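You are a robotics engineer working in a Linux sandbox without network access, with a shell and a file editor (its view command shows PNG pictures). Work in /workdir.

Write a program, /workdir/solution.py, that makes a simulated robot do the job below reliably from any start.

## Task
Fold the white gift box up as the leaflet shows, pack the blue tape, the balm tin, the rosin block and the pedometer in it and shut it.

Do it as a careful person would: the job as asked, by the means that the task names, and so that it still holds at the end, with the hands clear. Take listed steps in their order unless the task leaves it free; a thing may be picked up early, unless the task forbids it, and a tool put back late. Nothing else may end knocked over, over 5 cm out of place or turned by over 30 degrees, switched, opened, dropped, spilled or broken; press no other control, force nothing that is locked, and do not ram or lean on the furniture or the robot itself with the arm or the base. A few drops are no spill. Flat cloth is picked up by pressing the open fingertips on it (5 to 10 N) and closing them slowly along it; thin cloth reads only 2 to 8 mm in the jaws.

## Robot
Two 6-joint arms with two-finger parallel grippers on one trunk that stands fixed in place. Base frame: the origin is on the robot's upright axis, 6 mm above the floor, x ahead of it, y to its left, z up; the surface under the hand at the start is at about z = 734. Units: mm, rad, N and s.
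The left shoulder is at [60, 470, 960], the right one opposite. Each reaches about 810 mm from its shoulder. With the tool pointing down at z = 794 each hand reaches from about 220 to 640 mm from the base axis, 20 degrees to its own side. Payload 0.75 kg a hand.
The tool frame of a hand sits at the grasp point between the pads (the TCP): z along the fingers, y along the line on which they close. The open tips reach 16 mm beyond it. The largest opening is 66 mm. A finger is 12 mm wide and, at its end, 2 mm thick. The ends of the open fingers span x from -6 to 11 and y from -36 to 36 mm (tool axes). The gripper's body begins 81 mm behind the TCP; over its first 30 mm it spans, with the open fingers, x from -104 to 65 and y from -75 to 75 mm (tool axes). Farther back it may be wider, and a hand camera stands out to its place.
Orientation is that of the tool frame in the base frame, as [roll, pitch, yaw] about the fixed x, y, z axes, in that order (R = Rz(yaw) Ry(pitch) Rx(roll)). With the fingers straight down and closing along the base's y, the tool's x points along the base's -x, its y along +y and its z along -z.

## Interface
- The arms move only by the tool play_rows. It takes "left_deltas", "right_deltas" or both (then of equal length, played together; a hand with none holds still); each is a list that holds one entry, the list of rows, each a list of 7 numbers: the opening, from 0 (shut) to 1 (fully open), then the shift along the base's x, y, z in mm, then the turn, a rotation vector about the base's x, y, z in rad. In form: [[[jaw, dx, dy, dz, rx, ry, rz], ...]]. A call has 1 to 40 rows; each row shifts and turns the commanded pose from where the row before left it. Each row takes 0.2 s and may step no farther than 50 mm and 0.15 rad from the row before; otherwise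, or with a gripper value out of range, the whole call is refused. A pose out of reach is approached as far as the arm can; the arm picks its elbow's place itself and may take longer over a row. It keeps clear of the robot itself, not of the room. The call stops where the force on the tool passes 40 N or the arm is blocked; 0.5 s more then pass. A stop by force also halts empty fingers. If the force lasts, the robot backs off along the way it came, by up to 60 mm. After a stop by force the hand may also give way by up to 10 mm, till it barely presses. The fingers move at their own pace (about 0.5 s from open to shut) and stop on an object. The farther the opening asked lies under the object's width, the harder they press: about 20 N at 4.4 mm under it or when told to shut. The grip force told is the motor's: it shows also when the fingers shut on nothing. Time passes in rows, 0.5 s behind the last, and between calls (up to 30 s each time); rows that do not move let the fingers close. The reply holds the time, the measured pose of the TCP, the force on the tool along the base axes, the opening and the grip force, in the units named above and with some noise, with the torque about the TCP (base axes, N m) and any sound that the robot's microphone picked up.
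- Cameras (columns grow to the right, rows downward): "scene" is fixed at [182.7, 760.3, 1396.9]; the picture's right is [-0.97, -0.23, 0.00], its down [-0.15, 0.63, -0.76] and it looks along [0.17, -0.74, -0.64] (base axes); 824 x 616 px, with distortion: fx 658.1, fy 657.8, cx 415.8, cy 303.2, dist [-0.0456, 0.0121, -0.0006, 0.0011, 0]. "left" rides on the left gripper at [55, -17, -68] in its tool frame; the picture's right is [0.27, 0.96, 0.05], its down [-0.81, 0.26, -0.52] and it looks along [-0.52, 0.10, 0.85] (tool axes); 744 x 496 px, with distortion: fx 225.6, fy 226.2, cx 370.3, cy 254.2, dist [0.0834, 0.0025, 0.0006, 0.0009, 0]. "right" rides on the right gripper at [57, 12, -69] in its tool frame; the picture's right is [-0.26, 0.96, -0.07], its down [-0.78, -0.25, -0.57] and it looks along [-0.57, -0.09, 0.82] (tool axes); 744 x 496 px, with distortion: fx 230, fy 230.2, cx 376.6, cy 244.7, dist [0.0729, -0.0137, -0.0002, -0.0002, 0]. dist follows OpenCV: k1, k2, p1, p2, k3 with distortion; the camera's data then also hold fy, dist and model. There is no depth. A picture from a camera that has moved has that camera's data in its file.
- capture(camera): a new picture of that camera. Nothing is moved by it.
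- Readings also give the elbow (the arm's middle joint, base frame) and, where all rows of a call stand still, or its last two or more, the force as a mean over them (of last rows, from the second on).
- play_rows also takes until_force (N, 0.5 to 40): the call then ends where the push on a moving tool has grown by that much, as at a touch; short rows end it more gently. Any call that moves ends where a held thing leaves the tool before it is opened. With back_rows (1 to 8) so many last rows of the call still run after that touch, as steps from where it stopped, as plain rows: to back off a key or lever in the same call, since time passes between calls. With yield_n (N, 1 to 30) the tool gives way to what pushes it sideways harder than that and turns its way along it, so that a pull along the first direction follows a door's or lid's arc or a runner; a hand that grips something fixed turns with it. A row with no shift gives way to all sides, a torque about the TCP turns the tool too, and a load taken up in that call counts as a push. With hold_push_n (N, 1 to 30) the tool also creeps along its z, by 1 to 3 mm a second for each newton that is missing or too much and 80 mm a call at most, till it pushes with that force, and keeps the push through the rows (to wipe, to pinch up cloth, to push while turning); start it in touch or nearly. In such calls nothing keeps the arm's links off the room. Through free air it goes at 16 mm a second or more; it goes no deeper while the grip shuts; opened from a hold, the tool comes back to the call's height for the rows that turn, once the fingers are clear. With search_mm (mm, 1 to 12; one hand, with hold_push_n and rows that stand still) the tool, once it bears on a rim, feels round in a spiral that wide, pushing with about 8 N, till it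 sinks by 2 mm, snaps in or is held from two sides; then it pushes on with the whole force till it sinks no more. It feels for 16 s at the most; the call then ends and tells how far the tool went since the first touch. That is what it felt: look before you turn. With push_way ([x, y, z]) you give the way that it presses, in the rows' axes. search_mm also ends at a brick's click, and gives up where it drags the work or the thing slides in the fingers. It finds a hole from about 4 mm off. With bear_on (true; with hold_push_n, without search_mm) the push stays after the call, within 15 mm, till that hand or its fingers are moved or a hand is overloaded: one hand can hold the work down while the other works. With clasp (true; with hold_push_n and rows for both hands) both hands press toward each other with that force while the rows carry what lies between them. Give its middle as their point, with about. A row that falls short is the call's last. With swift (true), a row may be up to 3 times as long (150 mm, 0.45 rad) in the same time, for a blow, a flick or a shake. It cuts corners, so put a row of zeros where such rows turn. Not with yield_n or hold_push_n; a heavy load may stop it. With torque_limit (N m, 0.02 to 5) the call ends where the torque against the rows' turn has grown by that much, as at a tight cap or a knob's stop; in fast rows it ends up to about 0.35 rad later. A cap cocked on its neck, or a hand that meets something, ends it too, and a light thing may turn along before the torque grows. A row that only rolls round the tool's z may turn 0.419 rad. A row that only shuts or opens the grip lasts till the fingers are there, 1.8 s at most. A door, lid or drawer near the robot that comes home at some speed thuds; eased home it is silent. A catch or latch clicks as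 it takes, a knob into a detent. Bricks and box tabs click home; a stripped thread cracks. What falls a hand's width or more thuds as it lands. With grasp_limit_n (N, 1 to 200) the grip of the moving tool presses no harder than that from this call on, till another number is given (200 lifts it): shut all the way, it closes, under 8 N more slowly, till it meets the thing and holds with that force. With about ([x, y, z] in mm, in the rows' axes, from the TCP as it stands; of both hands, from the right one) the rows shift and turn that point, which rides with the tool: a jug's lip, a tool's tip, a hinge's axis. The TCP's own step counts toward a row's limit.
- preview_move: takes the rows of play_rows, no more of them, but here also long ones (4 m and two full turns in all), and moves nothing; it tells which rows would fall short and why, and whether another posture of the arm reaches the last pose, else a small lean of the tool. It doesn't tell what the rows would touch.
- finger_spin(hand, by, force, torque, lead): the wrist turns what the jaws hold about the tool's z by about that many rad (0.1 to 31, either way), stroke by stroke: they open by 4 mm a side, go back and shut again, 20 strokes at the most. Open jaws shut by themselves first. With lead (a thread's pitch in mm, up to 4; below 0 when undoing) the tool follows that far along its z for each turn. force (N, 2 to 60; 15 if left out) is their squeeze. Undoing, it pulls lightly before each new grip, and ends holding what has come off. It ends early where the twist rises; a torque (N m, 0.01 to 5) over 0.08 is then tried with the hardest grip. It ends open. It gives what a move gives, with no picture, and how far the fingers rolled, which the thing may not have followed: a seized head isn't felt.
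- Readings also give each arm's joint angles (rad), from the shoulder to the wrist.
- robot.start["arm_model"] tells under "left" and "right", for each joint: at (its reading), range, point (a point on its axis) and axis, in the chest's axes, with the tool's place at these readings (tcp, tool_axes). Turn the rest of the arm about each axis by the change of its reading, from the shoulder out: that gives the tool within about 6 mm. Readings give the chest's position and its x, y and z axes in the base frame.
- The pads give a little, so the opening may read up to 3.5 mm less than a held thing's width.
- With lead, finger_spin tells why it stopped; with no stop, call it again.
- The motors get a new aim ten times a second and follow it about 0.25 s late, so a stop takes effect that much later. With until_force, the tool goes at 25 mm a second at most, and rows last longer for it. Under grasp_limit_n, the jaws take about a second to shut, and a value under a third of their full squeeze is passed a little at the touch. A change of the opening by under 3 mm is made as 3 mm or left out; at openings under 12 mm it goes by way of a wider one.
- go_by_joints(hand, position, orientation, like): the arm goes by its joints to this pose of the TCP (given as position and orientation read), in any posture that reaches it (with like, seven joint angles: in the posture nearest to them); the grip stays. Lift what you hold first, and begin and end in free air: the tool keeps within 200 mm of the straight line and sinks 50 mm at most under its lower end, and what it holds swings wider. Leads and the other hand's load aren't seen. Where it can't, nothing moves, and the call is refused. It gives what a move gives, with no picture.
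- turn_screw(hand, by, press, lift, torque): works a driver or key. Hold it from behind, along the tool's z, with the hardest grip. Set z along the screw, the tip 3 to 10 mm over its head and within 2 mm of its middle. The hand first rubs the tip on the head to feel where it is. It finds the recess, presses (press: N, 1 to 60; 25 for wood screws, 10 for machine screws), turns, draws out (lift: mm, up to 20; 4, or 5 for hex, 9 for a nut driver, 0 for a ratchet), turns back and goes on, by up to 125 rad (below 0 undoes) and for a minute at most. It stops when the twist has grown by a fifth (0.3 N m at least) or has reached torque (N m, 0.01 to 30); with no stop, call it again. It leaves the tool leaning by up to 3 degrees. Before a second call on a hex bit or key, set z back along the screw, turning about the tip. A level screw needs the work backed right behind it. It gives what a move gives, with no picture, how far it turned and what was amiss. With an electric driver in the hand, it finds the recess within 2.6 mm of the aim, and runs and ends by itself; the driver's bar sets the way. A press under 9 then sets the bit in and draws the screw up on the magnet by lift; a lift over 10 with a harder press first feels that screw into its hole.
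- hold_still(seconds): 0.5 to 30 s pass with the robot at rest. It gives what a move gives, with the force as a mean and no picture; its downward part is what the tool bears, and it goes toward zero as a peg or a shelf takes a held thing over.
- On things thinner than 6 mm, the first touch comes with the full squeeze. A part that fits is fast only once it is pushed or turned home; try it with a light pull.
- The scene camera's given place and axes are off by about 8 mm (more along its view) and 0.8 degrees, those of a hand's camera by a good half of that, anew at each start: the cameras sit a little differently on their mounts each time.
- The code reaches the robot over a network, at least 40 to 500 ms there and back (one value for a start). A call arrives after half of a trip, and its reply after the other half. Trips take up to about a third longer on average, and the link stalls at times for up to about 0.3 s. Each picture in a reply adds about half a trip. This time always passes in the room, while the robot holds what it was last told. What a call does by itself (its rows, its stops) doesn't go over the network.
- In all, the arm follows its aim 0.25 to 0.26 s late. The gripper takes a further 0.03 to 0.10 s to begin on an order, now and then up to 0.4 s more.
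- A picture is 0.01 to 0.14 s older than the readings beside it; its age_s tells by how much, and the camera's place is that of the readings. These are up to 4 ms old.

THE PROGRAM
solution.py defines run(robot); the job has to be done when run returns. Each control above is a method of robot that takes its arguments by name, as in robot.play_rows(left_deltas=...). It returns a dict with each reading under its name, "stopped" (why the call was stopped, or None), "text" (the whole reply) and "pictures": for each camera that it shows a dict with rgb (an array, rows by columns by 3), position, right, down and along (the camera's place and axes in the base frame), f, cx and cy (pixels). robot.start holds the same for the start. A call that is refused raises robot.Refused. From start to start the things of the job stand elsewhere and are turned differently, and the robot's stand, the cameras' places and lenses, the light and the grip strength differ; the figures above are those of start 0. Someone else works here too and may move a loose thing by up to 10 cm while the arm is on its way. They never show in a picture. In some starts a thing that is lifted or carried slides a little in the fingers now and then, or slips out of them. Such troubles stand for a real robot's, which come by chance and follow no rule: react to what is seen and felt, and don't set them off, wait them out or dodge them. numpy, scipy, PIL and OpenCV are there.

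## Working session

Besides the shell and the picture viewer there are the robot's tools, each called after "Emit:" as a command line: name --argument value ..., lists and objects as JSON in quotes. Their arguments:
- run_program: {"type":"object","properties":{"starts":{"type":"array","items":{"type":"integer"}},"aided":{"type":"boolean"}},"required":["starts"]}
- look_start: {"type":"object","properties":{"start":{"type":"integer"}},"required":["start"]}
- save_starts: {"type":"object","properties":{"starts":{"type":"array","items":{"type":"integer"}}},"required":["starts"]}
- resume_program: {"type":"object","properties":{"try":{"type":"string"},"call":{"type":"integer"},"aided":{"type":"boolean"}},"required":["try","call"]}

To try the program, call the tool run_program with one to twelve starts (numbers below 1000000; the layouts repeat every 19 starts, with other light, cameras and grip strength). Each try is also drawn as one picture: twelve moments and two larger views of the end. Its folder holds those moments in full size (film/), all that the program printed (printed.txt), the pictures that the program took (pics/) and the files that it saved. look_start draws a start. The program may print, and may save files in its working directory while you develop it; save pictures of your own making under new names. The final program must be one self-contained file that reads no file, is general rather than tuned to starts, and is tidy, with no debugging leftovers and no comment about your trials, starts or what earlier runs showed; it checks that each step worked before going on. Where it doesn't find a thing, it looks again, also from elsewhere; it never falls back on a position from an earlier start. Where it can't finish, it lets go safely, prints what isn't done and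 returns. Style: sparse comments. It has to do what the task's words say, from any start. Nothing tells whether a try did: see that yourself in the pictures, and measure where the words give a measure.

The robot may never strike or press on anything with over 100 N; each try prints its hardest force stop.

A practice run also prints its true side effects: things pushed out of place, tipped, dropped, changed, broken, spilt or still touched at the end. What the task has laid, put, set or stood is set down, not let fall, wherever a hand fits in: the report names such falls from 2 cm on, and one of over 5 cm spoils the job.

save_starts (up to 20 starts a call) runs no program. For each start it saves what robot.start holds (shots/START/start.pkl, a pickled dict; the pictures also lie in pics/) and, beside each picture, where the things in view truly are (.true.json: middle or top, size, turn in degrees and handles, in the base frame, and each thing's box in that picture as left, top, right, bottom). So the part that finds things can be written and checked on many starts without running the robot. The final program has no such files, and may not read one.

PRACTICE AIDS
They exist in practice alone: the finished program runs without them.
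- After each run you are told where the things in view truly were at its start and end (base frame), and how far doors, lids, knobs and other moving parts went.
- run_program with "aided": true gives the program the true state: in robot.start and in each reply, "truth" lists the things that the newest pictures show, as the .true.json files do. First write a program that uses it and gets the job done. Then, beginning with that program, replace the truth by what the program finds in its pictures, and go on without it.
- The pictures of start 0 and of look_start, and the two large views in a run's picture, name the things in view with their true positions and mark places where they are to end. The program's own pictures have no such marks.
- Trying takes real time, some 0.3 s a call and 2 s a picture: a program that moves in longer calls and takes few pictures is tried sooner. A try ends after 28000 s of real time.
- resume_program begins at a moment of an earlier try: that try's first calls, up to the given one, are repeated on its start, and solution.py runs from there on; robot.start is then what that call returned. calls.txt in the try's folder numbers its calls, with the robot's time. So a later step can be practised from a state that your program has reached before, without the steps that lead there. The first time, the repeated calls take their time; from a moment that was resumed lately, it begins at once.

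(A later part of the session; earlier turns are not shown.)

```bash
cd /workdir; cat src/00_head.py src/10_arm.py
```

```text
"""Fold a flat mailer box, pack four goods in it and shut it, with two soft arms."""
import cv2
import numpy as np
from scipy.ndimage import map_coordinates
from scipy.spatial.transform import Rotation

X, Y, Z = np.eye(3)
HANDS = ("left", "right")
rad, deg = np.radians, np.degrees


class Failed(Exception):
    """A step could not be done."""


# ---------------------------------------------------------------- geometry

def vec(*v):
    return np.array(v, float)


def norm(v):
    return np.linalg.norm(v, axis=-1)


def unit(v):
    v = np.asarray(v, float)
    return v / np.maximum(norm(v), 1e-9)[..., None]


def rot(w):
    return cv2.Rodrigues(np.asarray(w, float))[0]


def rotvec(R):
    return Rotation.from_matrix(R).as_rotvec()


def pose(R=np.eye(3), p=(0, 0, 0)):
    T = np.eye(4)
    T[:3, :3], T[:3, 3] = R, p
    return T


def shift(*p):
    return pose(p=p)


def twist(x):
    return pose(rot(x[:3]), x[3:6])


def untwist(T):
    return np.r_[rotvec(T[:3, :3]), T[:3, 3]]


def inv(T):
    return pose(T[:3, :3].T, -T[:3, :3].T @ T[:3, 3])


def apply(T, P):
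    return np.asarray(P, float) @ T[:3, :3].T + T[:3, 3]


def turn(point, axis, degrees):
    R = rot(np.asarray(axis, float) * rad(degrees))
    return pose(R, point - R @ point)


def level(x, y, z, yaw):
    return pose(rot(Z * yaw), (x, y, z))


def heading(T):
    return np.arctan2(T[1, 0], T[0, 0])


def blend(A, B, t):
    R = rot(rotvec(B[:3, :3] @ A[:3, :3].T) * t) @ A[:3, :3]
    return pose(R, A[:3, 3] + (B[:3, 3] - A[:3, 3]) * t)


def gap(A, B):
    return norm(B[:3, 3] - A[:3, 3]), norm(rotvec(B[:3, :3] @ A[:3, :3].T))


def tool(p, spin=0, lean=(0, 0)):
    """Fingertips at p, pointing down. The jaws close along y turned by spin degrees;
    the hand's body leans toward +x and +y by the two lean angles."""
    return pose(rot(rad([-lean[1], lean[0], 0])) @ rot(Z * rad(spin)) @ rot(Y * np.pi), p)


# ---------------------------------------------------------------- arms

UPPER, FORE, HAND, BEND = 305.85, 300.0, 215.74, 0.19595
TIP = 16.0
OPEN = 66.0
DEAD_BAND = vec(3, 19, 7, 2.5, 6, 4) * 1e-3
STIFFNESS = vec(300, 265, 227, 78, 37, 30)
SAG = vec(0, -3.4, -2.6, -3, -3, 0) * 1e-3


class Arm:
    """Kinematics, calibration and friction model of one arm. Poses are those of the fingertips."""

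    force = np.zeros(3)

    def __init__(self, name, start):
        model = start["arm_model"][name]
        self.name = name
        self.side = 1 if name == "left" else -1
        self.shoulder = np.add(model["point"][1], start["chest position"])
        self.limits = np.array(model["range"])[[0, 1, 3, 4, 5, 6]] + [0.07, -0.07]
        self.limits[2, 0], self.limits[4, 0] = 0.42, 0.16
        self.offset = np.zeros(6)
        self.read(start)
        self.bracket = inv(self.fk(self.q)) @ camera_pose(start["pictures"][name])
        self.mount = np.zeros(6)
        self.jaw = self.width
        # How each joint lags its aim: by a dead band, by sag under weight, and by a drifting rest.
        self.servo = np.r_[DEAD_BAND, SAG, np.zeros(6)]
        self.servo_cov = np.diag(np.r_[0.2 * DEAD_BAND, SAG * [0, 0.15, 0.4, 1, 1, 0], np.zeros(6)] ** 2)
        self.lose_aim()

    def read(self, reply):
        R = Rotation.from_euler("xyz", reply[self.name + "_orientation"]).as_matrix()
        self.q = self.ik(pose(R, reply[self.name + "_position"]) @ shift(0, 0, TIP))
        self.width = reply[self.name + "_width"]

    def lose_aim(self):
        self.goal, self.way, self.force, self.synced = self.q, np.zeros(6), np.zeros(3), False
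        self.aim = self.fk(self.q + self.lag_terms(self.q) @ self.servo)

    def chain(self, q):
        A = rot(Z * q[0])
        elbow = self.shoulder + A @ rot(Y * (q[1] + BEND))[:, 2] * UPPER
        B = A @ rot(Y * (q[1] + q[2]))
        wrist = elbow + B[:, 2] * FORE
        C = B @ rot(Z * q[3])
        R = C @ rot(Y * q[4]) @ rot(Z * q[5])
        axes = np.array([Z, A[:, 1], A[:, 1], B[:, 2], C[:, 1], R[:, 2]])
        points = np.array([self.shoulder, self.shoulder, elbow, wrist, wrist, wrist])
        return pose(R, wrist + R[:, 2] * HAND), axes, points

    def fk(self, q):
        return self.chain(q)[0]

    def ik(self, T):
        w = T[:3, 3] - T[:3, 2] * HAND - self.shoulder
        d = min(norm(w), UPPER + FORE - 1e-3)
        waist, slope = np.arctan2(w[1], w[0]), np.arccos(w[2] / norm(w))
        upper = slope - np.arccos((UPPER ** 2 + d * d - FORE ** 2) / (2 * UPPER * d)) - BEND
        fore = slope + np.arccos((FORE ** 2 + d * d - UPPER ** 2) / (2 * FORE * d))
        M = (rot(Z * waist) @ rot(Y * fore)).T @ T[:3, :3]
        return vec(waist, upper, fore - upper, np.arctan2(M[1, 2], M[0, 2]),
                   np.arccos(np.clip(M[2, 2], -1, 1)), np.arctan2(M[2, 1], -M[2, 0]))

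    def joints(self, T):
        return self.ik(T) - self.offset

    def margin(self, q):
        return min((q - self.limits[:, 0]).min(), (self.limits[:, 1] - q).min())

    @property
    def at(self):
        return self.fk(self.q + self.offset)

    @property
    def target(self):
        return self.fk(self.goal + self.offset)

    def lag_terms(self, q):
        T, axes, points = self.chain(q)
        weights = ((2, 7.8, (points[1] + 2 * points[2]) / 3), (3, 7.4, 0.4 * points[2] + 0.6 * points[3]),
                   (6, 7.0, apply(T, (-20, 0, -121))))
        load = sum((np.arange(6) < joints) * (axes * np.cross(middle - points, -Z * weight)).sum(1) / 1000
                   for joints, weight, middle in weights)
        return np.hstack([np.diag(self.way), np.diag(load), np.eye(6)])

    def strain(self, q, force):
        """How far the joints' goals lie beyond q when the fingertips exert this force."""
        T, axes, points = self.chain(q)
        return (np.cross(axes, T[:3, 3] - points) / 1000 / STIFFNESS[:, None]) @ force

    @property
    def push(self):
        """The force at the fingertips, from how far the joints are held back."""
        held = self.goal + self.strain(self.goal, self.force) - self.q
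        return np.linalg.lstsq(self.strain(self.q, np.eye(3)), held, rcond=None)[0]

    def learn_lag(self, moved):
        self.servo_cov[12:, 12:] += np.eye(6) * (0.0004 + 0.001 * min(moved, 0.5)) ** 2
        sliding = abs(self.way) > 0.99
        H = self.lag_terms(self.q)[sliding]
        miss = (self.ik(self.aim) - self.q)[sliding] - H @ self.servo
        S = H @ self.servo_cov @ H.T + np.eye(len(H)) * 0.0025 ** 2
        gain = self.servo_cov @ H.T @ np.linalg.inv(S)
        self.servo += gain @ miss
        self.servo_cov -= gain @ H @ self.servo_cov

    def aims(self, q, force):
        """Aims that bring the joints to q; where a joint reverses, its dead band is taken up first."""
        old, new, before = self.goal + self.strain(self.goal, self.force), q + self.strain(q, force), self.way
        self.way = np.clip(before + (new - old) / 0.0004, -1, 1)
        reverses = (abs(self.way - before) * DEAD_BAND).max() > 0.009
        steps = [old, new] if reverses and abs(new - old).max() < 0.05 else [new]
        self.goal, self.force = q, force
        return [self.fk(s + self.lag_terms(s) @ self.servo) for s in steps]

    def row(self, T, jaw):
        A, B = self.aim @ shift(0, 0, -TIP), T @ shift(0, 0, -TIP)
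        self.aim, self.jaw = T, jaw
        return np.r_[np.clip(jaw / OPEN, 0, 1), B[:3, 3] - A[:3, 3], rotvec(B[:3, :3] @ A[:3, :3].T)].tolist()

    def line(self, stops, step):
        """Samples along straight lines through stops: a pose, or with it a jaw and a force to exert."""
        last, samples = (self.target, self.jaw, self.force), []
        for stop in stops:
            stop = stop if isinstance(stop, tuple) else (stop,)
            stop += (None, last[1], 0 * Z)[len(stop):]
            mm, angle = gap(last[0], stop[0])
            n = int(max(mm / step, angle / min(0.1, step * 0.02), abs(stop[1] - last[1]) / step / 2,
                        norm(stop[2] - last[2]) / 4, 0.01) + 0.999)
            samples += [(self.joints(blend(last[0], stop[0], t)), last[1] + (stop[1] - last[1]) * t,
                         last[2] + (stop[2] - last[2]) * t) for t in np.arange(1, n + 1) / n]
            last = stop
        return samples

    def sweep(self, T, jaw):
        q = self.joints(T)
        n = int(max(abs(q - self.goal).max() / 0.11, gap(self.target, T)[0] / 28)) + 2
        return [(self.goal + (q - self.goal) * t, jaw, 0 * Z) for t in np.r_[np.arange(1, n), n - 0.3, n] / n]


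class Rig:
    """Plays joint paths on the robot."""

    def __init__(self, robot):
        self.robot = robot
        self.left, self.right = self.arms = [Arm(name, robot.start) for name in HANDS]
        self.sounds = []

    def play(self, paths, free=True, **options):
        for arm, path in paths.items():
            if min(arm.margin(q) for q, *_ in path) < min(0, arm.margin(arm.goal)) - 0.02:
                raise Failed(f"a pose is out of the {arm.name} arm's reach")
        began = {arm: arm.goal for arm in paths}
        rows = {arm: [] for arm in paths}
        for i in range(max(map(len, paths.values())) + 1):
            now = {arm: path[min(i, len(path) - 1)] for arm, path in paths.items()}
            aims = {arm: arm.aims(*now[arm][::2]) for arm in paths}
            for k in range(-max(map(len, aims.values())), 0):
                legs = {arm: (arm.aim, a[k] if len(a) >= -k else arm.aim) for arm, a in aims.items()}
                n = int(max((gap(*leg) / vec(42, 0.145)).max() for leg in legs.values())) + 1
                for arm, leg in legs.items():
                    rows[arm] += [arm.row(blend(*leg, j / n), now[arm][1]) for j in range(1, n + 1)]
        for i in range(0, max(map(len, rows.values())), 40):
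            reply = self.robot.play_rows(**{a.name + "_deltas": [r[i:i + 40]] for a, r in rows.items()}, **options)
            for arm in self.arms:
                arm.read(reply)
            self.sounds += [line for line in reply["text"].splitlines() if "click" in line or "thud" in line]
            if reply["stopped"] or "out of reach" in reply["text"]:
                for arm in paths:
                    arm.lose_aim()
                raise Failed(f"a move was cut short ({reply['stopped'] or 'out of reach'})")
        if free:
            for arm in paths:
                arm.learn_lag(abs(arm.goal - began[arm]).max())

    def move(self, arm, *stops, step=12, free=True, **options):
        self.play({arm: arm.line(stops, step)}, free, **options)

    def work(self, arm, *stops, step=3, **options):
        self.move(arm, *stops, step=step, free=False, **options)

    def swing(self, arm, T, jaw=None):
        self.play({arm: arm.sweep(T, arm.jaw if jaw is None else jaw)}, arm.synced)
        if not arm.synced:
            self.sync(arm)

    def settle(self, arm, within=1.5):
        goal = arm.goal
        for _ in range(3):
            if gap(arm.at, arm.target)[0] < within:
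                break
            arm.goal = np.where(abs(goal - arm.q) > 0.0015, arm.q, goal)
            self.play({arm: [(goal, arm.jaw, arm.force)]})

    def grip(self, arm, jaw, **options):
        self.play({arm: [(arm.goal, jaw, arm.force)] * 3}, False, **options)

    def press(self, arm, force):
        self.work(arm, (arm.target, arm.jaw, force))

    def sync(self, arm):
        """Rows are relative, so give the robot one absolute aim."""
        T = arm.aim @ shift(0, 0, -TIP)
        angles = Rotation.from_matrix(T[:3, :3]).as_euler("xyz")
        arm.read(self.robot.go_by_joints(hand=arm.name, position=T[:3, 3].tolist(), orientation=angles.tolist()))
        arm.goal, arm.way, arm.synced = arm.q, np.zeros(6), True
```

```bash
cd /workdir; cat src/30_box.py dev/harness.py dev/exp.py dev/build.py
```

```text
# ---------------------------------------------------------------- the box

# Box frame: origin in the middle of the floor panel, y toward the lid. Outlines are given for x > 0.
CARD = 3.0
HALF_OUTLINE = [
    (0, -187.3), (27.2, -187.3), (29.2, -190.4), (60.4, -190.4), (62.4, -187.3), (75.9, -187.3), (78.8, -141.5),
    (78.8, -134.5), (84.6, -134.5), (84.6, -143.2), (117.8, -143.2), (127.8, -122.7), (127.8, -83), (129.6, -83),
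    (129.6, 83), (127.8, 83), (127.8, 118.8), (117.6, 138.9), (84.7, 138.9), (84.7, 135), (77.7, 135),
    (77.7, 140.9), (86.3, 143.1), (97.6, 151.7), (108.2, 167.8), (117.1, 184.7), (117.1, 275.8), (78, 291.2),
    (77.8, 298), (72.3, 298), (60.6, 337.7), (0, 337.7)]
HALF_SLOT = [(26.6, -82), (26.6, -77.8), (63, -77.8), (63, -82), (26.6, -82)]

# Panel: its parent, a point on its crease, the way it lies from there, and its outline.
PANELS = {"floor": (None, (0, 0), (0, 1), [(81.5, -86.6), (81.5, 86.6)]),
          "front": ("floor", (0, -86.6), (0, -1), [(83, -134.6), (83, -86.6)]),
          "top": ("front", (0, -134.6), (0, -1), [(78.8, -141.5), (78.8, -134.6)]),
          "inner": ("top", (0, -141.5), (0, -1), [(75.9, -187.3), (78.8, -141.5)]),
          "back": ("floor", (0, 86.6), (0, 1), [(81.5, 86.6), (81.5, 134.4)]),
          "lid": ("back", (0, 134.4), (0, 1), [(77.6, 134.4), (77.6, 297.5)]),
          "flap": ("lid", (0, 297.5), (0, 1), [(72.3, 297.5), (60.6, 337.7)])}
for *_, half in PANELS.values():
    half += [(-x, y) for x, y in half[::-1]]
for hand, s in zip(HANDS, (-1, 1)):
    for name, parent, (x, y), (u, v), outline in (
            ("side", "floor", (81.5, 0), (1, 0), [(81.5, -83), (129.6, -83), (129.6, 83), (81.5, 83)]),
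            ("front ear", hand + " side", (106, -83.1), (0, -1), [(84.6, -83)] + HALF_OUTLINE[9:13]),
            ("back ear", hand + " side", (106, 83.2), (0, 1), HALF_OUTLINE[15:19] + [(84.7, 83)]),
            ("wing", "lid", (77.6, 230), (1, 0), HALF_OUTLINE[21:28])):
        PANELS[f"{hand} {name}"] = parent, (s * x, y), (s * u, v), [(s * x, y) for x, y in outline[::s]]


def crease(name):
    """Frame on a panel's crease in the flat blank: x points away from the panel, z up."""
    _, point, way, _ = PANELS[name]
    return level(*point, 0, np.arctan2(-way[1], -way[0]))


class Box:
    """Where the box is and how far each crease is folded, in degrees."""

    def __init__(self, place, angles=None):
        self.place = place
        self.angles = dict(angles or dict.fromkeys(PANELS, 0.0))

    def frame(self, name):
        """Takes a panel's points from the flat blank to where they are now."""
        parent, point, way, _ = PANELS[name]
        if parent is None:
            return self.place
        return self.frame(parent) @ turn(vec(*point, 0), (way[1], -way[0], 0), self.angles[name])

    def crease(self, name):
        return self.frame(PANELS[name][0]) @ crease(name)


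def blank_edges():
    lines = [np.insert(np.array(line, float), 2, CARD / 2, 1) for line in (HALF_OUTLINE, HALF_SLOT)]
    lines += [line[::-1] * [-1, 1, 1] for line in lines]
    P, along = edge_points([(a, b) for line in lines for a, b in zip(line, line[1:]) if norm(b - a) > 9], 2.5)
    return P, along, np.cross(along, Z)


BLANK = blank_edges()


def search_blank(view, camera, z, yaws, near=None):
    """The place on the plane at height z where the picture's edges best match the flat blank."""
    cell, half = 4.0, 90
    xs, ys = np.meshgrid(np.arange(0, 900, cell), np.arange(-700, 900, cell), indexing="ij")
    top = sample(view.red, view.project(apply(inv(camera), np.stack([xs, ys, xs * 0 + z], -1))))
    top = np.log(np.where(top > 40, top, np.nan))
    slope = np.nan_to_num(np.stack(np.gradient(top), -1))
    slope = cv2.GaussianBlur((slope / np.hypot(norm(slope), 0.12)[..., None]).astype(np.float32), (0, 0), 2)
    slope = cv2.copyMakeBorder(slope, half, half, half, half, cv2.BORDER_CONSTANT)
    allowed = True if near is None else np.hypot(xs - near[0], ys - near[1]) < 70
    best = []
    for yaw in yaws:
        R = rot(Z * yaw)
        shape = np.zeros((2 * half + 1, 2 * half + 1, 2), np.float32)
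        i, j = np.round(BLANK[0] @ R.T / cell).astype(int).T[:2] + half
        np.add.at(shape, (i, j), -(BLANK[2] @ R.T)[:, :2])
        score = cv2.matchTemplate(slope, shape, cv2.TM_CCORR) * allowed
        k = score.argmax()
        best.append((score.flat[k], xs.flat[k], ys.flat[k], z, yaw))
    return level(*max(best)[1:])


def fit_blank(view, T, reaches=(20, 14, 9, 6, 4, 3, 2)):
    """The flat blank's pose in the camera and the weights of that fit, or None where it does not match."""
    T, weights, ok = fit_edges(view, view.red, T, BLANK, reaches, vec(0.05, 0.05, 0.05, 20, 20, 20), darkest=35)
    if ok.sum() < 200:
        return None
    uv = view.project(apply(T, BLANK[0]))
    lit = sample(cv2.erode(view.red, np.ones((7, 7))), uv) > 45
    return (T, weights) if (ok & lit).sum() > 0.6 * lit.sum() else None

import pickle, base64, zlib, io, traceback, time
np.set_printoptions(precision=1,suppress=True,linewidth=200)
SHORT={'left side':'Ls','right side':'Rs','left front ear':'Lf','right front ear':'Rf','left back ear':'Lb','right back ear':'Rb','front wall':'F','wall top':'T','inner wall':'I','back wall':'B','lid':'lid','left lid wing':'Lw','right lid wing':'Rw','lid flap':'flap'}
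JOB=[]; LOG=[]
class Spy:
    def __init__(s,robot): s.r=robot; s.start=robot.start; s.Refused=robot.Refused; s.n=0; s.last=robot.start; s.move=robot.start; s.keys=set(robot.start)|{'taken'}; s.pics=[]
    def __getattr__(s,k):
        f=getattr(s.r,k)
        def g(**kw):
            s.n+=1; r=s.last=f(**kw)
            if 't' in r: s.move=r
            if k=='play_rows' and JOB:
                for a in JOB[0].arms: a.read(r); LOG.append((s.n,a.name,a.ik(a.aim),a.q,r[a.name+'_wrist_force'],r[a.name+'_torque'],a.way,r['stopped'],a.name+'_deltas' in kw))
            for l in r['text'].splitlines():
                if k not in ('preview_move','capture') and l.split(':')[0] not in s.keys and 'allow a turn' not in l and 'stops so far' not in l and '_mean ' not in l: print('   [',s.n,l[:150],']')
            return r
        return g
class Pk(pickle.Pickler):
    def persistent_id(s,o):
        if isinstance(o,Spy): return 'spy'
        if isinstance(o,type) and o.__module__==Spy.__module__: return o.__name__
def true_state(job,cam='scene',reply=None):
    r=reply or job.robot.capture(camera=cam); o={}
    for t in r.get('truth',[]):
        n=t['name'][15:]
        if n in SHORT: o[SHORT[n]]=t['now']
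        elif t['name']=='white gift box': o['box']=t['centre']+[t['yaw'],t['tilt']]
    return o
def T_(job,label='',cam='scene',only=None):
    o=true_state(job,cam); m=job.robot.move
    s=' '.join(f'{k}={v:.0f}' for k,v in o.items() if k!='box' and abs(v)>1.5)
    hs=''; f=lambda v:','.join(f'{x:.0f}' for x in v)
    for a in job.arms:
        p=apply(inv(job.box),a.at[:3,3])
        if p[2]<200 and cam in ('scene',a.name): hs+=f" {a.name[0]}({f(p[:2])},{p[2]:.1f})e({f(p-apply(inv(job.box),a.target[:3,3]))})w{a.width:.0f}g{m[a.name+'_finger_force']:.0f}F({f(a.push@job.box[:3,:3])}){norm(m[a.name+'_wrist_force']):.0f}"
    print(f'#{job.robot.n} {label}: {s} B({f(o.get("box",[]))}){hs}'); return o


LONG={'front wall':'front','wall top':'top','inner wall':'inner','back wall':'back','left lid wing':'left wing','right lid wing':'right wing','lid flap':'flap'}
def true_box(job,cam='scene'):
    """true box in the calibrated frame"""
    if not hasattr(job,'tb'): job.tb=Box(job.box); job.gauge=None
    if 'MOCK' in globals(): return job.tb
    r=job.robot.capture(camera=cam); b=Box(np.eye(4),job.tb.angles); got=[]
    for t in r['truth']:
        n=t['name'][15:]; n=LONG.get(n,n) if t['name']!='white gift box' else 'floor'
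        if n in PANELS: b.angles[n]=t.get('now',0); got.append((n,t['centre']))
    def mid(n):
        o=np.array(PANELS[n][3]); return np.r_[(o.min(0)+o.max(0))/2,0]-Y*1.5*(n=='inner')
    P=np.array([apply(b.frame(n),mid(n)) for n,_ in got]); Q=np.array([c for _,c in got]); p,q=P-P.mean(0),Q-Q.mean(0)
    R=rot(Z*np.arctan2(np.cross(p,q)[:,2].sum(),(p*q)[:,:2].sum())); T=pose(R,Q.mean(0)-R@P.mean(0)); T[2,3]=0
    if job.gauge is None: job.gauge=job.box@inv(T)
    b.place=job.gauge@T; job.tb=b; job.box=b.place; return b
def checkpoint(job,name):
    with open(f'ck_{name}_{job.robot.n}.pkl','wb') as f: Pk(f).dump((job,job.robot.n))
def run(robot):
    spy=Spy(robot)
    if STATE:
        class Up(pickle.Unpickler):
            def persistent_load(s,k): return spy if k=='spy' else globals()[k]
        job,spy.n=Up(io.BytesIO(zlib.decompress(base64.b64decode(STATE)))).load()
    else: job=Job(spy)
    steps=list(Job.STEPS); JOB.append(job)
    if STATE: steps=steps[steps.index(OPT['stage'])+1:] if OPT['stage'] in steps else []
    if 'to' in OPT: steps=steps[:steps.index(OPT['to'])+1] if OPT['to'] in steps else []
    try:
        for s in steps:
            getattr(job,s)(); checkpoint(job,s)
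        if 'exp' in OPT: globals()[OPT['exp']](job)
    except Exception as e:
        print('File "'+' > '.join(f'{t.name}:{t.lineno}' for t in traceback.extract_tb(e.__traceback__)[1:]),repr(e)[:80])
    pickle.dump(LOG,open('servo.pkl','wb'))

def ratchet(j,L,name,r,spin,along=0):
    for stage in range(5):
        b=true_box(j,L.name); th=b.angles[name]; C=b.crease(name)@shift(0,along,0)
        if 'MOCK' in globals(): th=(0,12,24,66,99)[stage]
        if th>85: break
        def P(x,z,a,w,F=0,jaw=None): # inner fingertip at x,z ; a = roll that lifts the outer finger
            return (C@turn(vec(x,0,z),Y,a)@tool((x-w/2,0,z),spin),w if jaw is None else jaw,-Z*F)
        def edge(t): return vec(-r*np.cos(rad(t))-1.5*np.sin(rad(t)),r*np.sin(rad(t))-1.5)
        def outer(): return min((apply(inv(C)@L.at,(0,s*L.width/2,0)) for s in (-1,1)),key=lambda p:p[0])
        e=edge(th)
        if th<58:
            d=62+e[0]; a0=-2; h=e[1]+1.5
            (j.swing if stage==0 else j.move)(L,P(d,55,a0,66)[0],*[66][stage:])
            if th<5:
                j.move(L,P(d,14,-6,66)); j.work(L,P(d,5.4,-6,66),P(d,5.4,-6,66,4)); zt=outer()[2]
                j.work(L,P(d,5.4,0,66),P(d,1.5,0,66),P(d,1.5,0,66,13)); a0=-deg((outer()[2]-zt-0.3)/66)
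                j.work(L,P(d,1.5,a0,66,13)); print(f'zt {zt:.1f} a0 {a0:.1f} over {outer()[2]-zt:.1f}',end=' ')
            else: j.move(L,P(d,10,a0,66)); j.work(L,P(d,1.5,a0,66),P(d,1.5,a0,66,13))
            j.work(L,P(d,1.5,a0,61,13,0),step=30,grasp_limit_n=10); j.grip(L,0); w0=L.width or 61; T_(j,f'{name} {th:.0f} in',L.name); d=w0+1+e[0]; C=C@shift(apply(inv(C),L.target[:3,3])[0]-d+w0/2,0,0)
            path=[]
            for t in np.arange(th+6,(32 if th<2.5 else 121),4):
                v=edge(t)-(d,1.5); Ln=norm(v); hh=min(h,Ln*0.75); a=deg(np.arctan2(v[1],-v[0])-np.arcsin(hh/Ln)); w=np.sqrt(Ln*Ln-hh*hh)
                if a>30 or t-a>65: break
                path.append(P(d,1.5,a,w,9 if path else 12,0)); last=t,a
            if th<10: j.work(L,path.pop(0),step=1); j.grip(L,0,grasp_limit_n=15); T_(j,' 6',L.name)
            j.work(L,*path,step=3); o=T_(j,f' roll {last[0]:.0f} {last[1]:.0f}',L.name)
            if last[0]-last[1]>45:
                j.work(L,P(d,1.5,30,d*0.87,9,d*0.87),step=3); T_(j,' over',L.name)
        else:
            a=30; d=(63-e[1]*0.5)/0.866+e[0]
            j.move(L,P(d,50,a,66)); j.move(L,P(d+20,36,a,66),P(d+5,10,a,66)); j.work(L,P(d,1.5,a,66),P(d,1.5,a,66,10)); T_(j,f'{name} {th:.0f} d{d:.0f}',L.name)
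            j.work(L,P(d,1.5,a,30,10),grasp_limit_n=200); T_(j,' 30',L.name)
            j.work(L,P(d,1.5,a,30,20)); j.work(L,P(d-10,1.5,a,6,20),step=2); T_(j,' 6',L.name)
        j.grip(L,66); j.move(L,shift(0,0,45)@L.target,free=False); j.sync(L)


def e8(j):
    L,R=j.arms
    for name,r,spin in (('left wing',39.5,-90),('right wing',39.5,90)):
        try: ratchet(j,L,name,r,spin)
        except Failed as e:
            print('File "',e); j.move(L,(shift(0,0,60)@L.at,66),free=False); j.sync(L)
        T_(j,'end','left'); j.move(L,shift(0,0,40)@L.target)


def e9(j):
    L,R=j.arms; first=True
    for name,r,spin,a0,F,g in (('left wing',39.5,-90,-2.6,12,10),('left wing',39.5,-90,-3.6,12,10),('right wing',39.5,-90+180,-2.6,12,10)):
        b=true_box(j,L.name); C=b.crease(name)
        def P(x,z,a,w,F=0,jaw=None):
            return (C@turn(vec(x,0,z),Y,a)@tool((x-w/2,0,z),spin),w if jaw is None else jaw,-Z*F)
        d=60-r
        (j.swing if first else j.move)(L,P(d,55,a0,66)[0],*[66][1-first:]); first=False
        j.move(L,P(d,10,a0,66)); j.work(L,P(d,1.5,a0,66),P(d,1.5,a0,66,3)); j.grip(L,60); j.work(L,P(d+3,1.5,a0,66,F,60)); T_(j,name,L.name)
        j.grip(L,0,grasp_limit_n=g); w=L.width or 60; T_(j,' in',L.name)
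        for a in (-2,-1,0,2,5,9):
            j.work(L,P(d,1.5,a,w,F,0),step=0.7); o=T_(j,a,L.name)
            if L.width<w-6: break
        j.grip(L,66); j.move(L,shift(0,0,45)@L.target,free=False); j.sync(L)

import sys, glob, base64, zlib, os
a=sys.argv[1:]
src=''.join(open(f).read() for f in sorted(glob.glob('/workdir/src/*.py')))
if a[:1]!=['final']:
    o=dict(x.split('=') for x in a); st='None'
    if 'from' in o:
        run,stage=o['from'].split(':'); f=glob.glob(f'/workdir/runs/{run}/ck_{stage}_[0-9]*.pkl')[0]
        st=repr(base64.b64encode(zlib.compress(open(f,'rb').read()))); print('resume',f'runs/{run}','call',f.split('_')[-1][:-4]); o['stage']=stage
    src+=f'\nSTATE={st}\nOPT={o!r}\n'+open('/workdir/dev/harness.py').read()
    if 'exp' in o: src+=open('/workdir/dev/exp.py').read()
compile(src,'solution.py','exec')
open('/workdir/solution.py','w').write(src)
```

```bash
cd /workdir; cat src/20_view.py src/40_survey.py src/50_job.py; cat dev/ed.py dev/mock.py dev/lib.py dev/util.py
```

```text
# ---------------------------------------------------------------- pictures

def camera_pose(picture):
    axes = np.column_stack([picture["right"], picture["down"], picture["along"]])
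    return pose(Rotation.from_matrix(axes).as_matrix(), picture["position"])


class View:
    """One picture, with the joints and jaw of the arm that took it."""

    def __init__(self, picture, arm=None):
        self.rgb = cv2.GaussianBlur(np.asarray(picture["rgb"], np.float32), (0, 0), 0.7)
        self.red = self.rgb[..., 0]
        self.focal = vec(picture["f"], picture.get("fy", picture["f"]))
        self.centre = vec(picture["cx"], picture["cy"])
        self.dist = np.asarray(picture.get("dist", np.zeros(5)), float)
        self.arm = arm
        if arm:
            self.q, self.width = arm.q, arm.width

    def project(self, P):
        k1, k2, p1, p2, k3 = self.dist
        flat = P[..., :2] / np.maximum(P[..., 2:], 1e-3)
        x, y = np.moveaxis(flat, -1, 0)
        r2 = x * x + y * y
        k = 1 + r2 * (k1 + r2 * (k2 + r2 * k3))
        bent = np.stack([x * k + 2 * p1 * x * y + p2 * (r2 + 2 * x * x),
                         y * k + p1 * (r2 + 2 * y * y) + 2 * p2 * x * y], -1)
        return np.where(r2[..., None] < 4, bent, np.clip(flat, -20, 20) * 2) * self.focal + self.centre

    def rays(self, uv):
        bent = (np.asarray(uv, float).reshape(-1, 1, 2) - self.centre) / self.focal
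        flat = cv2.undistortPointsIter(bent, np.eye(3), self.dist, None, None, (cv2.TERM_CRITERIA_COUNT, 20, 0))
        return np.column_stack([flat[:, 0], np.ones(len(flat))])


def sample(image, uv):
    return map_coordinates(image, [uv[..., 1], uv[..., 0]], order=1, cval=np.nan)


def edge_normals(view, P, along, outward):
    uv = view.project(P)
    n = unit(view.project(P + 0.1 * along) - uv)[:, ::-1] * [-1, 1]
    return uv, n * np.sign((n * (view.project(P + 0.1 * outward) - uv)).sum(1))[:, None]


def seek_edges(image, uv, n, reach, darkest=0):
    """The steepest fall in brightness along each normal: found, and where."""
    k = np.arange(-reach - 1, reach + 1.01, 0.5)
    v = sample(image, uv[:, None] + n[:, None] * k[:, None])
    fall = np.nan_to_num(v[:, :-4] - v[:, 4:])
    lit = (v > darkest).astype(np.uint8)
    fall *= cv2.erode(lit, np.ones((1, 15), np.uint8))[:, 2:-2]
    j = (fall * np.exp(-0.5 * (k[2:-2] / reach) ** 2)).argmax(1)
    found = (j > 0) & (j < fall.shape[1] - 1)
    a, b, c = (fall[np.arange(len(j)), np.clip(j + i, 0, fall.shape[1] - 1)] for i in (-1, 0, 1))
    at = k[j + 2] + np.clip(0.25 * (c - a) / np.maximum(2 * b - a - c, 1e-3), -0.75, 0.75)
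    return found & (b > 16), uv + n * at[:, None]


def edge_points(segments, spacing):
    """Points, and directions there, spread along line segments."""
    points, along = [], []
    for a, b in segments:
        n = int(norm(b - a) / spacing)
        for t in (np.arange(n) + 0.5) / max(n, 1):
            points.append(a + (b - a) * t)
            along.append(unit(b - a))
    return np.array(points), np.array(along)


def solve(miss, x, spread, soft, rounds=3):
    """Robust least squares with a prior of the given spread around zero. Gives x, misses and Jacobian."""
    for _ in range(rounds):
        r = miss(x)
        J = np.column_stack([miss(x + step) - r for step in np.diag(spread * 1e-3)]) * 1e3
        w = 1 / (soft ** 2 + r ** 2)
        x = x - spread * np.linalg.solve(J.T * w @ J + np.eye(len(x)), J.T @ (w * r) + x / spread)
    return x, miss(x), J / spread


def fit_edges(view, image, T, edges, reaches, spread, darkest=0):
    """Refine T, a rigid shape's pose in the camera. Also gives the fit's weights and the points that agree."""
    P, along, outward = edges
    x = np.zeros(6)
    for reach in reaches:
        M = twist(x) @ T
        uv, n = edge_normals(view, apply(M, P), along @ M[:3, :3].T, outward @ M[:3, :3].T)
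        ok, seen = seek_edges(image, uv, n, reach, darkest)

        def miss(x):
            return ((view.project(apply(twist(x) @ T, P[ok])) - seen[ok]) * n[ok]).sum(1)

        x, r, J = solve(miss, x, spread, max(reach / 5, 0.6))
    ok[ok] = close = abs(r) < 0.9
    return twist(x) @ T, J[close].T @ J[close], ok


# ---------------------------------------------------------------- calibration

class Survey:
    """Calibrates joints and cameras against pictures of the flat blank and touches on it."""

    ARM_SPREAD = np.r_[[0.03] * 3, [0.06] * 3, [0.007] * 3, 4, 4, 6]
    SCENE_SPREAD = np.r_[[0.015] * 3, 10, 10, 20]
    PLAY = np.diag(vec(0.002, 0.002, 0.002, 0.5, 0.5, 0.4) ** 2)

    def __init__(self, rig):
        self.arms = rig.arms
        self.scene_given = camera_pose(rig.robot.start["pictures"]["scene"])
        self.scene = self.scene_given
        self.places, self.sightings, self.touches = [], [], []
        self.z = 742.0

    @property
    def box(self):
        x, y, yaw = self.places[-1]
        return level(x, y, self.z, yaw)

    def camera(self, arm, q=None):
        if arm is None:
            return self.scene
        return arm.fk((arm.q if q is None else q) + arm.offset) @ arm.bracket @ twist(arm.mount)

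    def new_place(self, T):
        self.places.append(vec(T[0, 3], T[1, 3], heading(T)))

    def add(self, view, T, weights):
        cov = np.linalg.inv(weights / 4 + np.eye(6) * 1e-6) + self.PLAY
        q = view.q if view.arm else None
        self.sightings.append((view.arm, q, len(self.places) - 1, inv(T), np.linalg.cholesky(np.linalg.inv(cov)).T))
        self.adjust()

    def adjust(self):
        places, z = np.array(self.places), self.z

        def miss(x):
            for arm, part in zip(self.arms, x[:24].reshape(2, 12)):
                arm.offset, arm.mount = part[:6], part[6:]
            self.scene = self.scene_given @ twist(x[24:30])
            self.z = z + x[30]
            self.places = list(places + x[31:].reshape(-1, 3))
            boxes = [level(p[0], p[1], self.z, p[2]) for p in self.places]
            seen = [W @ untwist(inv(self.camera(arm, q)) @ boxes[i] @ T) for arm, q, i, T, W in self.sightings]
            felt = [(arm.fk(q + arm.offset)[2, 3] - self.z - CARD / 2) / 0.3 for arm, q in self.touches]
            return np.concatenate(seen + [felt])

        x = np.concatenate([np.r_[a.offset, a.mount] for a in self.arms]
                           + [untwist(inv(self.scene_given) @ self.scene), np.zeros(1 + places.size)])
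        spread = np.r_[self.ARM_SPREAD, self.ARM_SPREAD, self.SCENE_SPREAD, 20, [50, 50, 0.2] * len(places)]
        for soft in (12, 4, 1.5):
            x, self.misses, _ = solve(miss, x, spread * 1.5, soft, 2)


# ---------------------------------------------------------------- the job

class Job(Rig):
    STEPS = ("find_blank", "calibrate_both")

    def __init__(self, robot):
        super().__init__(robot)
        self.survey = Survey(self)
        self.box = None

    def look(self, arm=None):
        name = arm.name if arm else "scene"
        return View(self.robot.capture(camera=name)["pictures"][name], arm)

    def park(self, arm):
        self.swing(arm, tool((330, 330 * arm.side, 990), -30 * arm.side))

    def spot_blank(self, view):
        camera = self.survey.camera(view.arm)
        found = fit_blank(view, inv(camera) @ search_blank(view, camera, self.survey.z, rad(np.arange(-180, 180, 4))))
        if found:
            self.survey.new_place(camera @ found[0])
            self.survey.add(view, *found)
            self.box = self.survey.box
        return bool(found)

    def sight_blank(self, arm):
        view, camera = self.look(arm), self.survey.camera(arm)
        found = fit_blank(view, inv(camera) @ self.box)
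        if not found:
            yaws = heading(self.box) + rad(np.arange(-9, 10, 3))
            found = fit_blank(view, inv(camera) @ search_blank(view, camera, self.survey.z, yaws, self.box[:2, 3]))
        if found:
            self.survey.add(view, *found)
            self.box = self.survey.box
        return bool(found)

    def find_blank(self):
        if self.spot_blank(View(self.robot.start["pictures"]["scene"])):
            return
        raise Failed("the flat box was not found")

    def viewpoints(self, arm, count):
        """Varied postures from which the hand's camera sees much of the blank."""
        rng, options = np.random.default_rng(1), []
        for _ in range(3000):
            p = apply(self.box, rng.uniform((-90, -260, 55), (50, 200, 170)))
            T = tool(p, rng.uniform(-180, 180), rng.uniform(-32, 32, 2))
            q, body = arm.joints(T), apply(T, (-20, 0, -110))
            rays = unit(apply(inv(T @ arm.bracket) @ self.box, BLANK[0][::8]))
            seen = (abs(rays[:, 0]) < 1.3 * rays[:, 2]) & (abs(rays[:, 1] / rays[:, 2] + 0.45) < 0.5)
            if (arm.margin(q) > 0.12 and abs(q[3]) < 1.3 and seen.mean() > 0.45
                    and body[0] > 280 and apply(inv(self.box), body)[0] < 90):
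                options.append(q)
        options = np.array(options)
        chosen = [options[norm(options - np.median(options, 0)).argmin()]]
        while len(chosen) < count:
            apart = norm((options[:, None] - chosen) * [3, 3, 2, 2, 1.5, 0.8]).min(1)
            chosen.append(options[apart.argmax()])
        return [arm.fk(q + arm.offset) for q in chosen[:1] + sorted(chosen[1:], key=lambda q: q[5])]

    def touch(self, arm, T):
        """Lower the shut fingertips from above T until they rest on something."""
        self.move(arm, (shift(0, 0, 25) @ T, 0), shift(0, 0, 16) @ T)
        self.settle(arm)
        for height in np.arange(12, -25, -4):
            before = arm.at[2, 3]
            self.work(arm, shift(0, 0, height) @ T, step=2)
            if before - arm.at[2, 3] < 1.5 and arm.at[2, 3] - arm.target[2, 3] > 3:
                return
        raise Failed("the fingertips did not meet the card")

    def calibrate(self, arm):
        for T in self.viewpoints(arm, 9):
            self.swing(arm, T, OPEN)
            print(self.sight_blank(arm), gap(arm.at, arm.target)*vec(1,1000), end=' ')
        print('\n',arm.servo*1000)
        T = self.box @ tool((-20, -40 + 40 * arm.side, CARD / 2), -40 * arm.side)
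        self.swing(arm, shift(0, 0, 70) @ T, 0)
        self.touch(arm, T)
        self.survey.touches.append((arm, arm.q))
        self.survey.adjust()
        self.box = self.survey.box
        print(arm.offset*1000, arm.mount, self.survey.z, self.survey.places, np.sqrt(np.mean(self.survey.misses**2)))
        self.move(arm, shift(0, 0, 100) @ arm.target)
        self.park(arm)

    def calibrate_both(self):
        self.calibrate(self.left)
        self.calibrate(self.right)

def sub(f,*pairs):
    f='/workdir/'+f; s=open(f).read()
    for a,b in zip(pairs[::2],pairs[1::2]):
        assert s.count(a)==1,(f,a,s.count(a)); s=s.replace(a,b)
    open(f,'w').write(s)
import re
def setdef(f,code):
    """replace (or append) the def/method that code starts with"""
    f='/workdir/'+f; s=open(f).read(); code=code.strip('\n')
    ind=re.match(r' *',code).group()
    for part in re.split(r'\n+(?=%sdef )'%ind,code):
        name=re.match(r' *def (\w+)',part).group(1); sep='\n\n' if ind else '\n\n\n'
        m=re.search(r'^%sdef %s\(.*?(?=^ {0,%d}\S|\Z)'%(ind,name,len(ind)),s,re.S|re.M)
        s=s[:m.start()]+part+sep+s[m.end():] if m else s.rstrip('\n')+sep+part+'\n\n'
    open(f,'w').write(s)
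def deldef(f,*names):
    f='/workdir/'+f; s=open(f).read()
    for name in names:
        ind=re.search(r'^( *)def %s\('%name,s,re.M).group(1)
        m=re.search(r'^%sdef %s\(.*?(?=^ {0,%d}\S|\Z)'%(ind,name,len(ind)),s,re.S|re.M); s=s[:m.start()]+s[m.end():]
    open(f,'w').write(s)
"""dry run of solution.py on a purely kinematic robot"""
import runpy, pickle, numpy as np, os, sys, gc, io, contextlib
from scipy.spatial.transform import Rotation as Rot
os.makedirs('/workdir/tmp/mock',exist_ok=True); os.chdir('/workdir/tmp/mock')
G={'__name__':'sol'}; exec(compile(open('/workdir/solution.py').read(),'/workdir/solution.py','exec'),G)
class Robot:
    Refused=RuntimeError
    start=pickle.load(open(f'/workdir/shots/{sys.argv[1] if len(sys.argv)>1 else 0}/start.pkl','rb')); job=None
    def rep(s,**k):
        s.job=s.job or [o for o in gc.get_objects() if isinstance(o,G['Job'])][0]; r=dict(s.start)
        for a in s.job.arms:
            T=a.fk(a.goal)@G['shift'](0,0,-16); r[a.name+'_position']=T[:3,3].tolist(); r[a.name+'_orientation']=Rot.from_matrix(T[:3,:3]).as_euler('xyz').tolist(); r[a.name+'_width']=a.jaw
        return r
    play_rows=go_by_joints=capture=hold_still=rep
G['MOCK']=True; G['checkpoint']=lambda *a:None
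o=io.StringIO()
with contextlib.redirect_stdout(o): G['run'](Robot())
t=o.getvalue(); print('mock:',t[-900:] if 'File "' in t else 'ok')
import glob, pickle, numpy as np
exec(''.join(open(f).read() for f in sorted(glob.glob('/workdir/src/*.py'))))
np.set_printoptions(precision=1,suppress=True,linewidth=200)
def start(s): return pickle.load(open(f'/workdir/shots/{s}/start.pkl','rb'))
import numpy as np, cv2, json, pickle, glob, os
from scipy.spatial.transform import Rotation as Rot
def loadpic(path):
    p=json.load(open(path[:-4]+'.json')); p={k:(np.array(v) if isinstance(v,list) else v) for k,v in p.items()}
    p['rgb']=cv2.imread(path)[...,::-1].copy(); return p
def K(p): return np.array([[p['f'],0,p['cx']],[0,p['fy'],p['cy']],[0,0,1.]])
def truth(s):
    T={}
    for c in ['scene','left','right']:
        for t in json.load(open(f'/workdir/shots/{s}/pics/000_{c}.true.json'))['things']: T[t['name']]=t
    return T
```

View /workdir/start0/pics/000_scene.png

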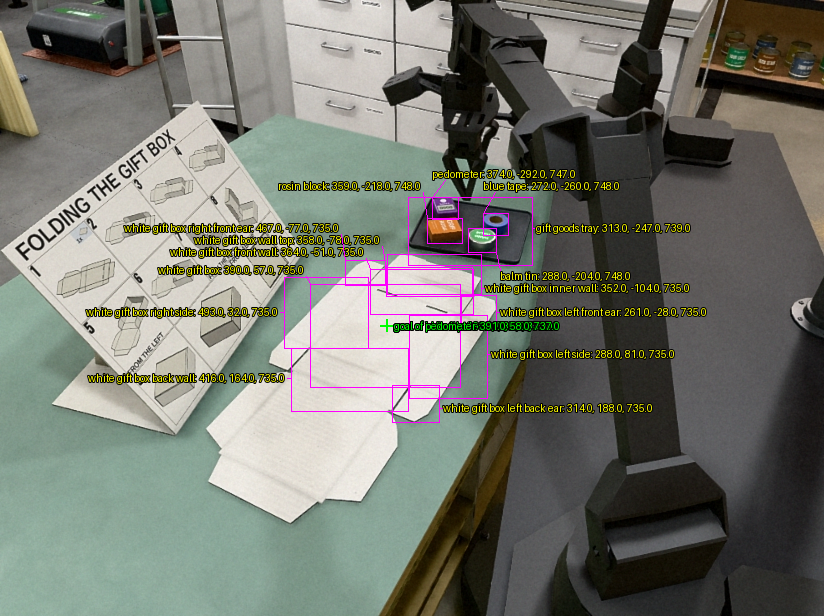

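```bash
cd /workdir; cat shots/0/pics/000_scene.true.json | python3 -c "
import json,sys
d=json.load(sys.stdin)
for t in (d if isinstance(d,list) else d.get('things',d)): print(t)
"; nproc; free -g
```

```text
{'name': 'white gift box', 'centre': [390.0, 57.0, 735.0], 'size': [163.0, 173.0, 3.0], 'yaw': -14.0, 'tilt': 0, 'foot_top_z': [734.0, 737.0], 'box': [310, 284, 460, 387]}
{'name': 'blue tape', 'centre': [272.0, -260.0, 748.0], 'size': [46.0, 44.0, 20.0], 'yaw': 16.0, 'tilt': 0, 'foot_top_z': [738.0, 758.0], 'box': [483, 213, 508, 235]}
{'name': 'white gift box inside', 'top': [391.0, 58.0, 737.0], 'size': [136.0, 136.0], 'yaw': -14.0}
{'name': 'balm tin', 'centre': [288.0, -204.0, 748.0], 'size': [49.0, 49.0, 20.0], 'yaw': -5.0, 'tilt': 0, 'foot_top_z': [738.0, 758.0], 'box': [468, 228, 496, 252]}
{'name': 'rosin block', 'centre': [359.0, -218.0, 748.0], 'size': [45.0, 55.0, 20.0], 'yaw': 115.0, 'tilt': 0, 'foot_top_z': [738.0, 758.0], 'box': [427, 218, 462, 243]}
{'name': 'pedometer', 'centre': [374.0, -292.0, 747.0], 'size': [40.0, 54.0, 18.0], 'yaw': 23.0, 'tilt': 0, 'foot_top_z': [738.0, 756.0], 'box': [432, 197, 458, 219]}
{'name': 'white gift box left front ear', 'centre': [261.0, -28.0, 735.0], 'handles': [[266.0, -52.0, 735.0]], 'moves': 'turns', 'axis': [-0.97, 0.23, 0.0], 'pivot': [268.0, 1.0, 735.0], 'now': -0.0, 'shut_open': [90.0, 0.0], 'box': [461, 295, 496, 324]}
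{'name': 'white gift box front wall', 'centre': [364.0, -51.0, 735.0], 'moves': 'turns', 'axis': [-0.97, 0.23, 0.0], 'pivot': [370.0, -28.0, 735.0], 'now': -0.0, 'shut_open': [90.0, 0.0], 'box': [370, 269, 473, 314]}
{'name': 'white gift box left side', 'centre': [288.0, 81.0, 735.0], 'moves': 'turns', 'axis': [0.23, 0.97, 0.0], 'pivot': [311.0, 76.0, 735.0], 'now': 0.0, 'shut_open': [90.0, 0.0], 'box': [409, 315, 487, 398]}
{'name': 'white gift box wall top', 'centre': [358.0, -78.0, 735.0], 'moves': 'turns', 'axis': [-0.97, 0.23, 0.0], 'pivot': [359.0, -74.0, 735.0], 'now': -0.0, 'shut_open': [90.0, 0.0], 'box': [386, 267, 472, 296]}
{'name': 'white gift box inner wall', 'centre': [352.0, -104.0, 735.0], 'handles': [[348.0, -119.0, 735.0]], 'moves': 'turns', 'axis': [-0.97, 0.23, 0.0], 'pivot': [357.0, -81.0, 735.0], 'now': 0.0, 'shut_open': [90.0, 0.0], 'box': [387, 254, 481, 294]}
{'name': 'gift goods tray', 'centre': [313.0, -247.0, 739.0], 'size': [170.0, 200.0, 10.0], 'yaw': -92.0, 'tilt': 0, 'foot_top_z': [734.0, 744.0], 'box': [408, 197, 532, 265]}
{'name': 'white gift box right front ear', 'centre': [467.0, -77.0, 735.0], 'handles': [[457.0, -99.0, 735.0]], 'moves': 'turns', 'axis': [-0.97, 0.23, 0.0], 'pivot': [474.0, -49.0, 735.0], 'now': -0.0, 'shut_open': [90.0, 0.0], 'box': [345, 260, 385, 285]}
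{'name': 'white gift box left back ear', 'centre': [314.0, 188.0, 735.0], 'handles': [[328.0, 206.0, 735.0]], 'moves': 'turns', 'axis': [0.97, -0.23, 0.0], 'pivot': [307.0, 162.0, 735.0], 'now': 0.0, 'shut_open': [90.0, 0.0], 'box': [392, 385, 439, 422]}
{'name': 'white gift box right side', 'centre': [493.0, 32.0, 735.0], 'moves': 'turns', 'axis': [-0.23, -0.97, 0.0], 'pivot': [470.0, 38.0, 735.0], 'now': 0.0, 'shut_open': [90.0, 0.0], 'box': [284, 277, 368, 348]}
{'name': 'white gift box back wall', 'centre': [416.0, 164.0, 735.0], 'moves': 'turns', 'axis': [0.97, -0.23, 0.0], 'pivot': [411.0, 141.0, 735.0], 'now': -0.0, 'shut_open': [90.0, 0.0], 'box': [291, 348, 408, 411]}
2
               total        used        free      shared  buff/cache   available
Mem:               3           0           3           0           0           3
Swap:              0           0           0
```

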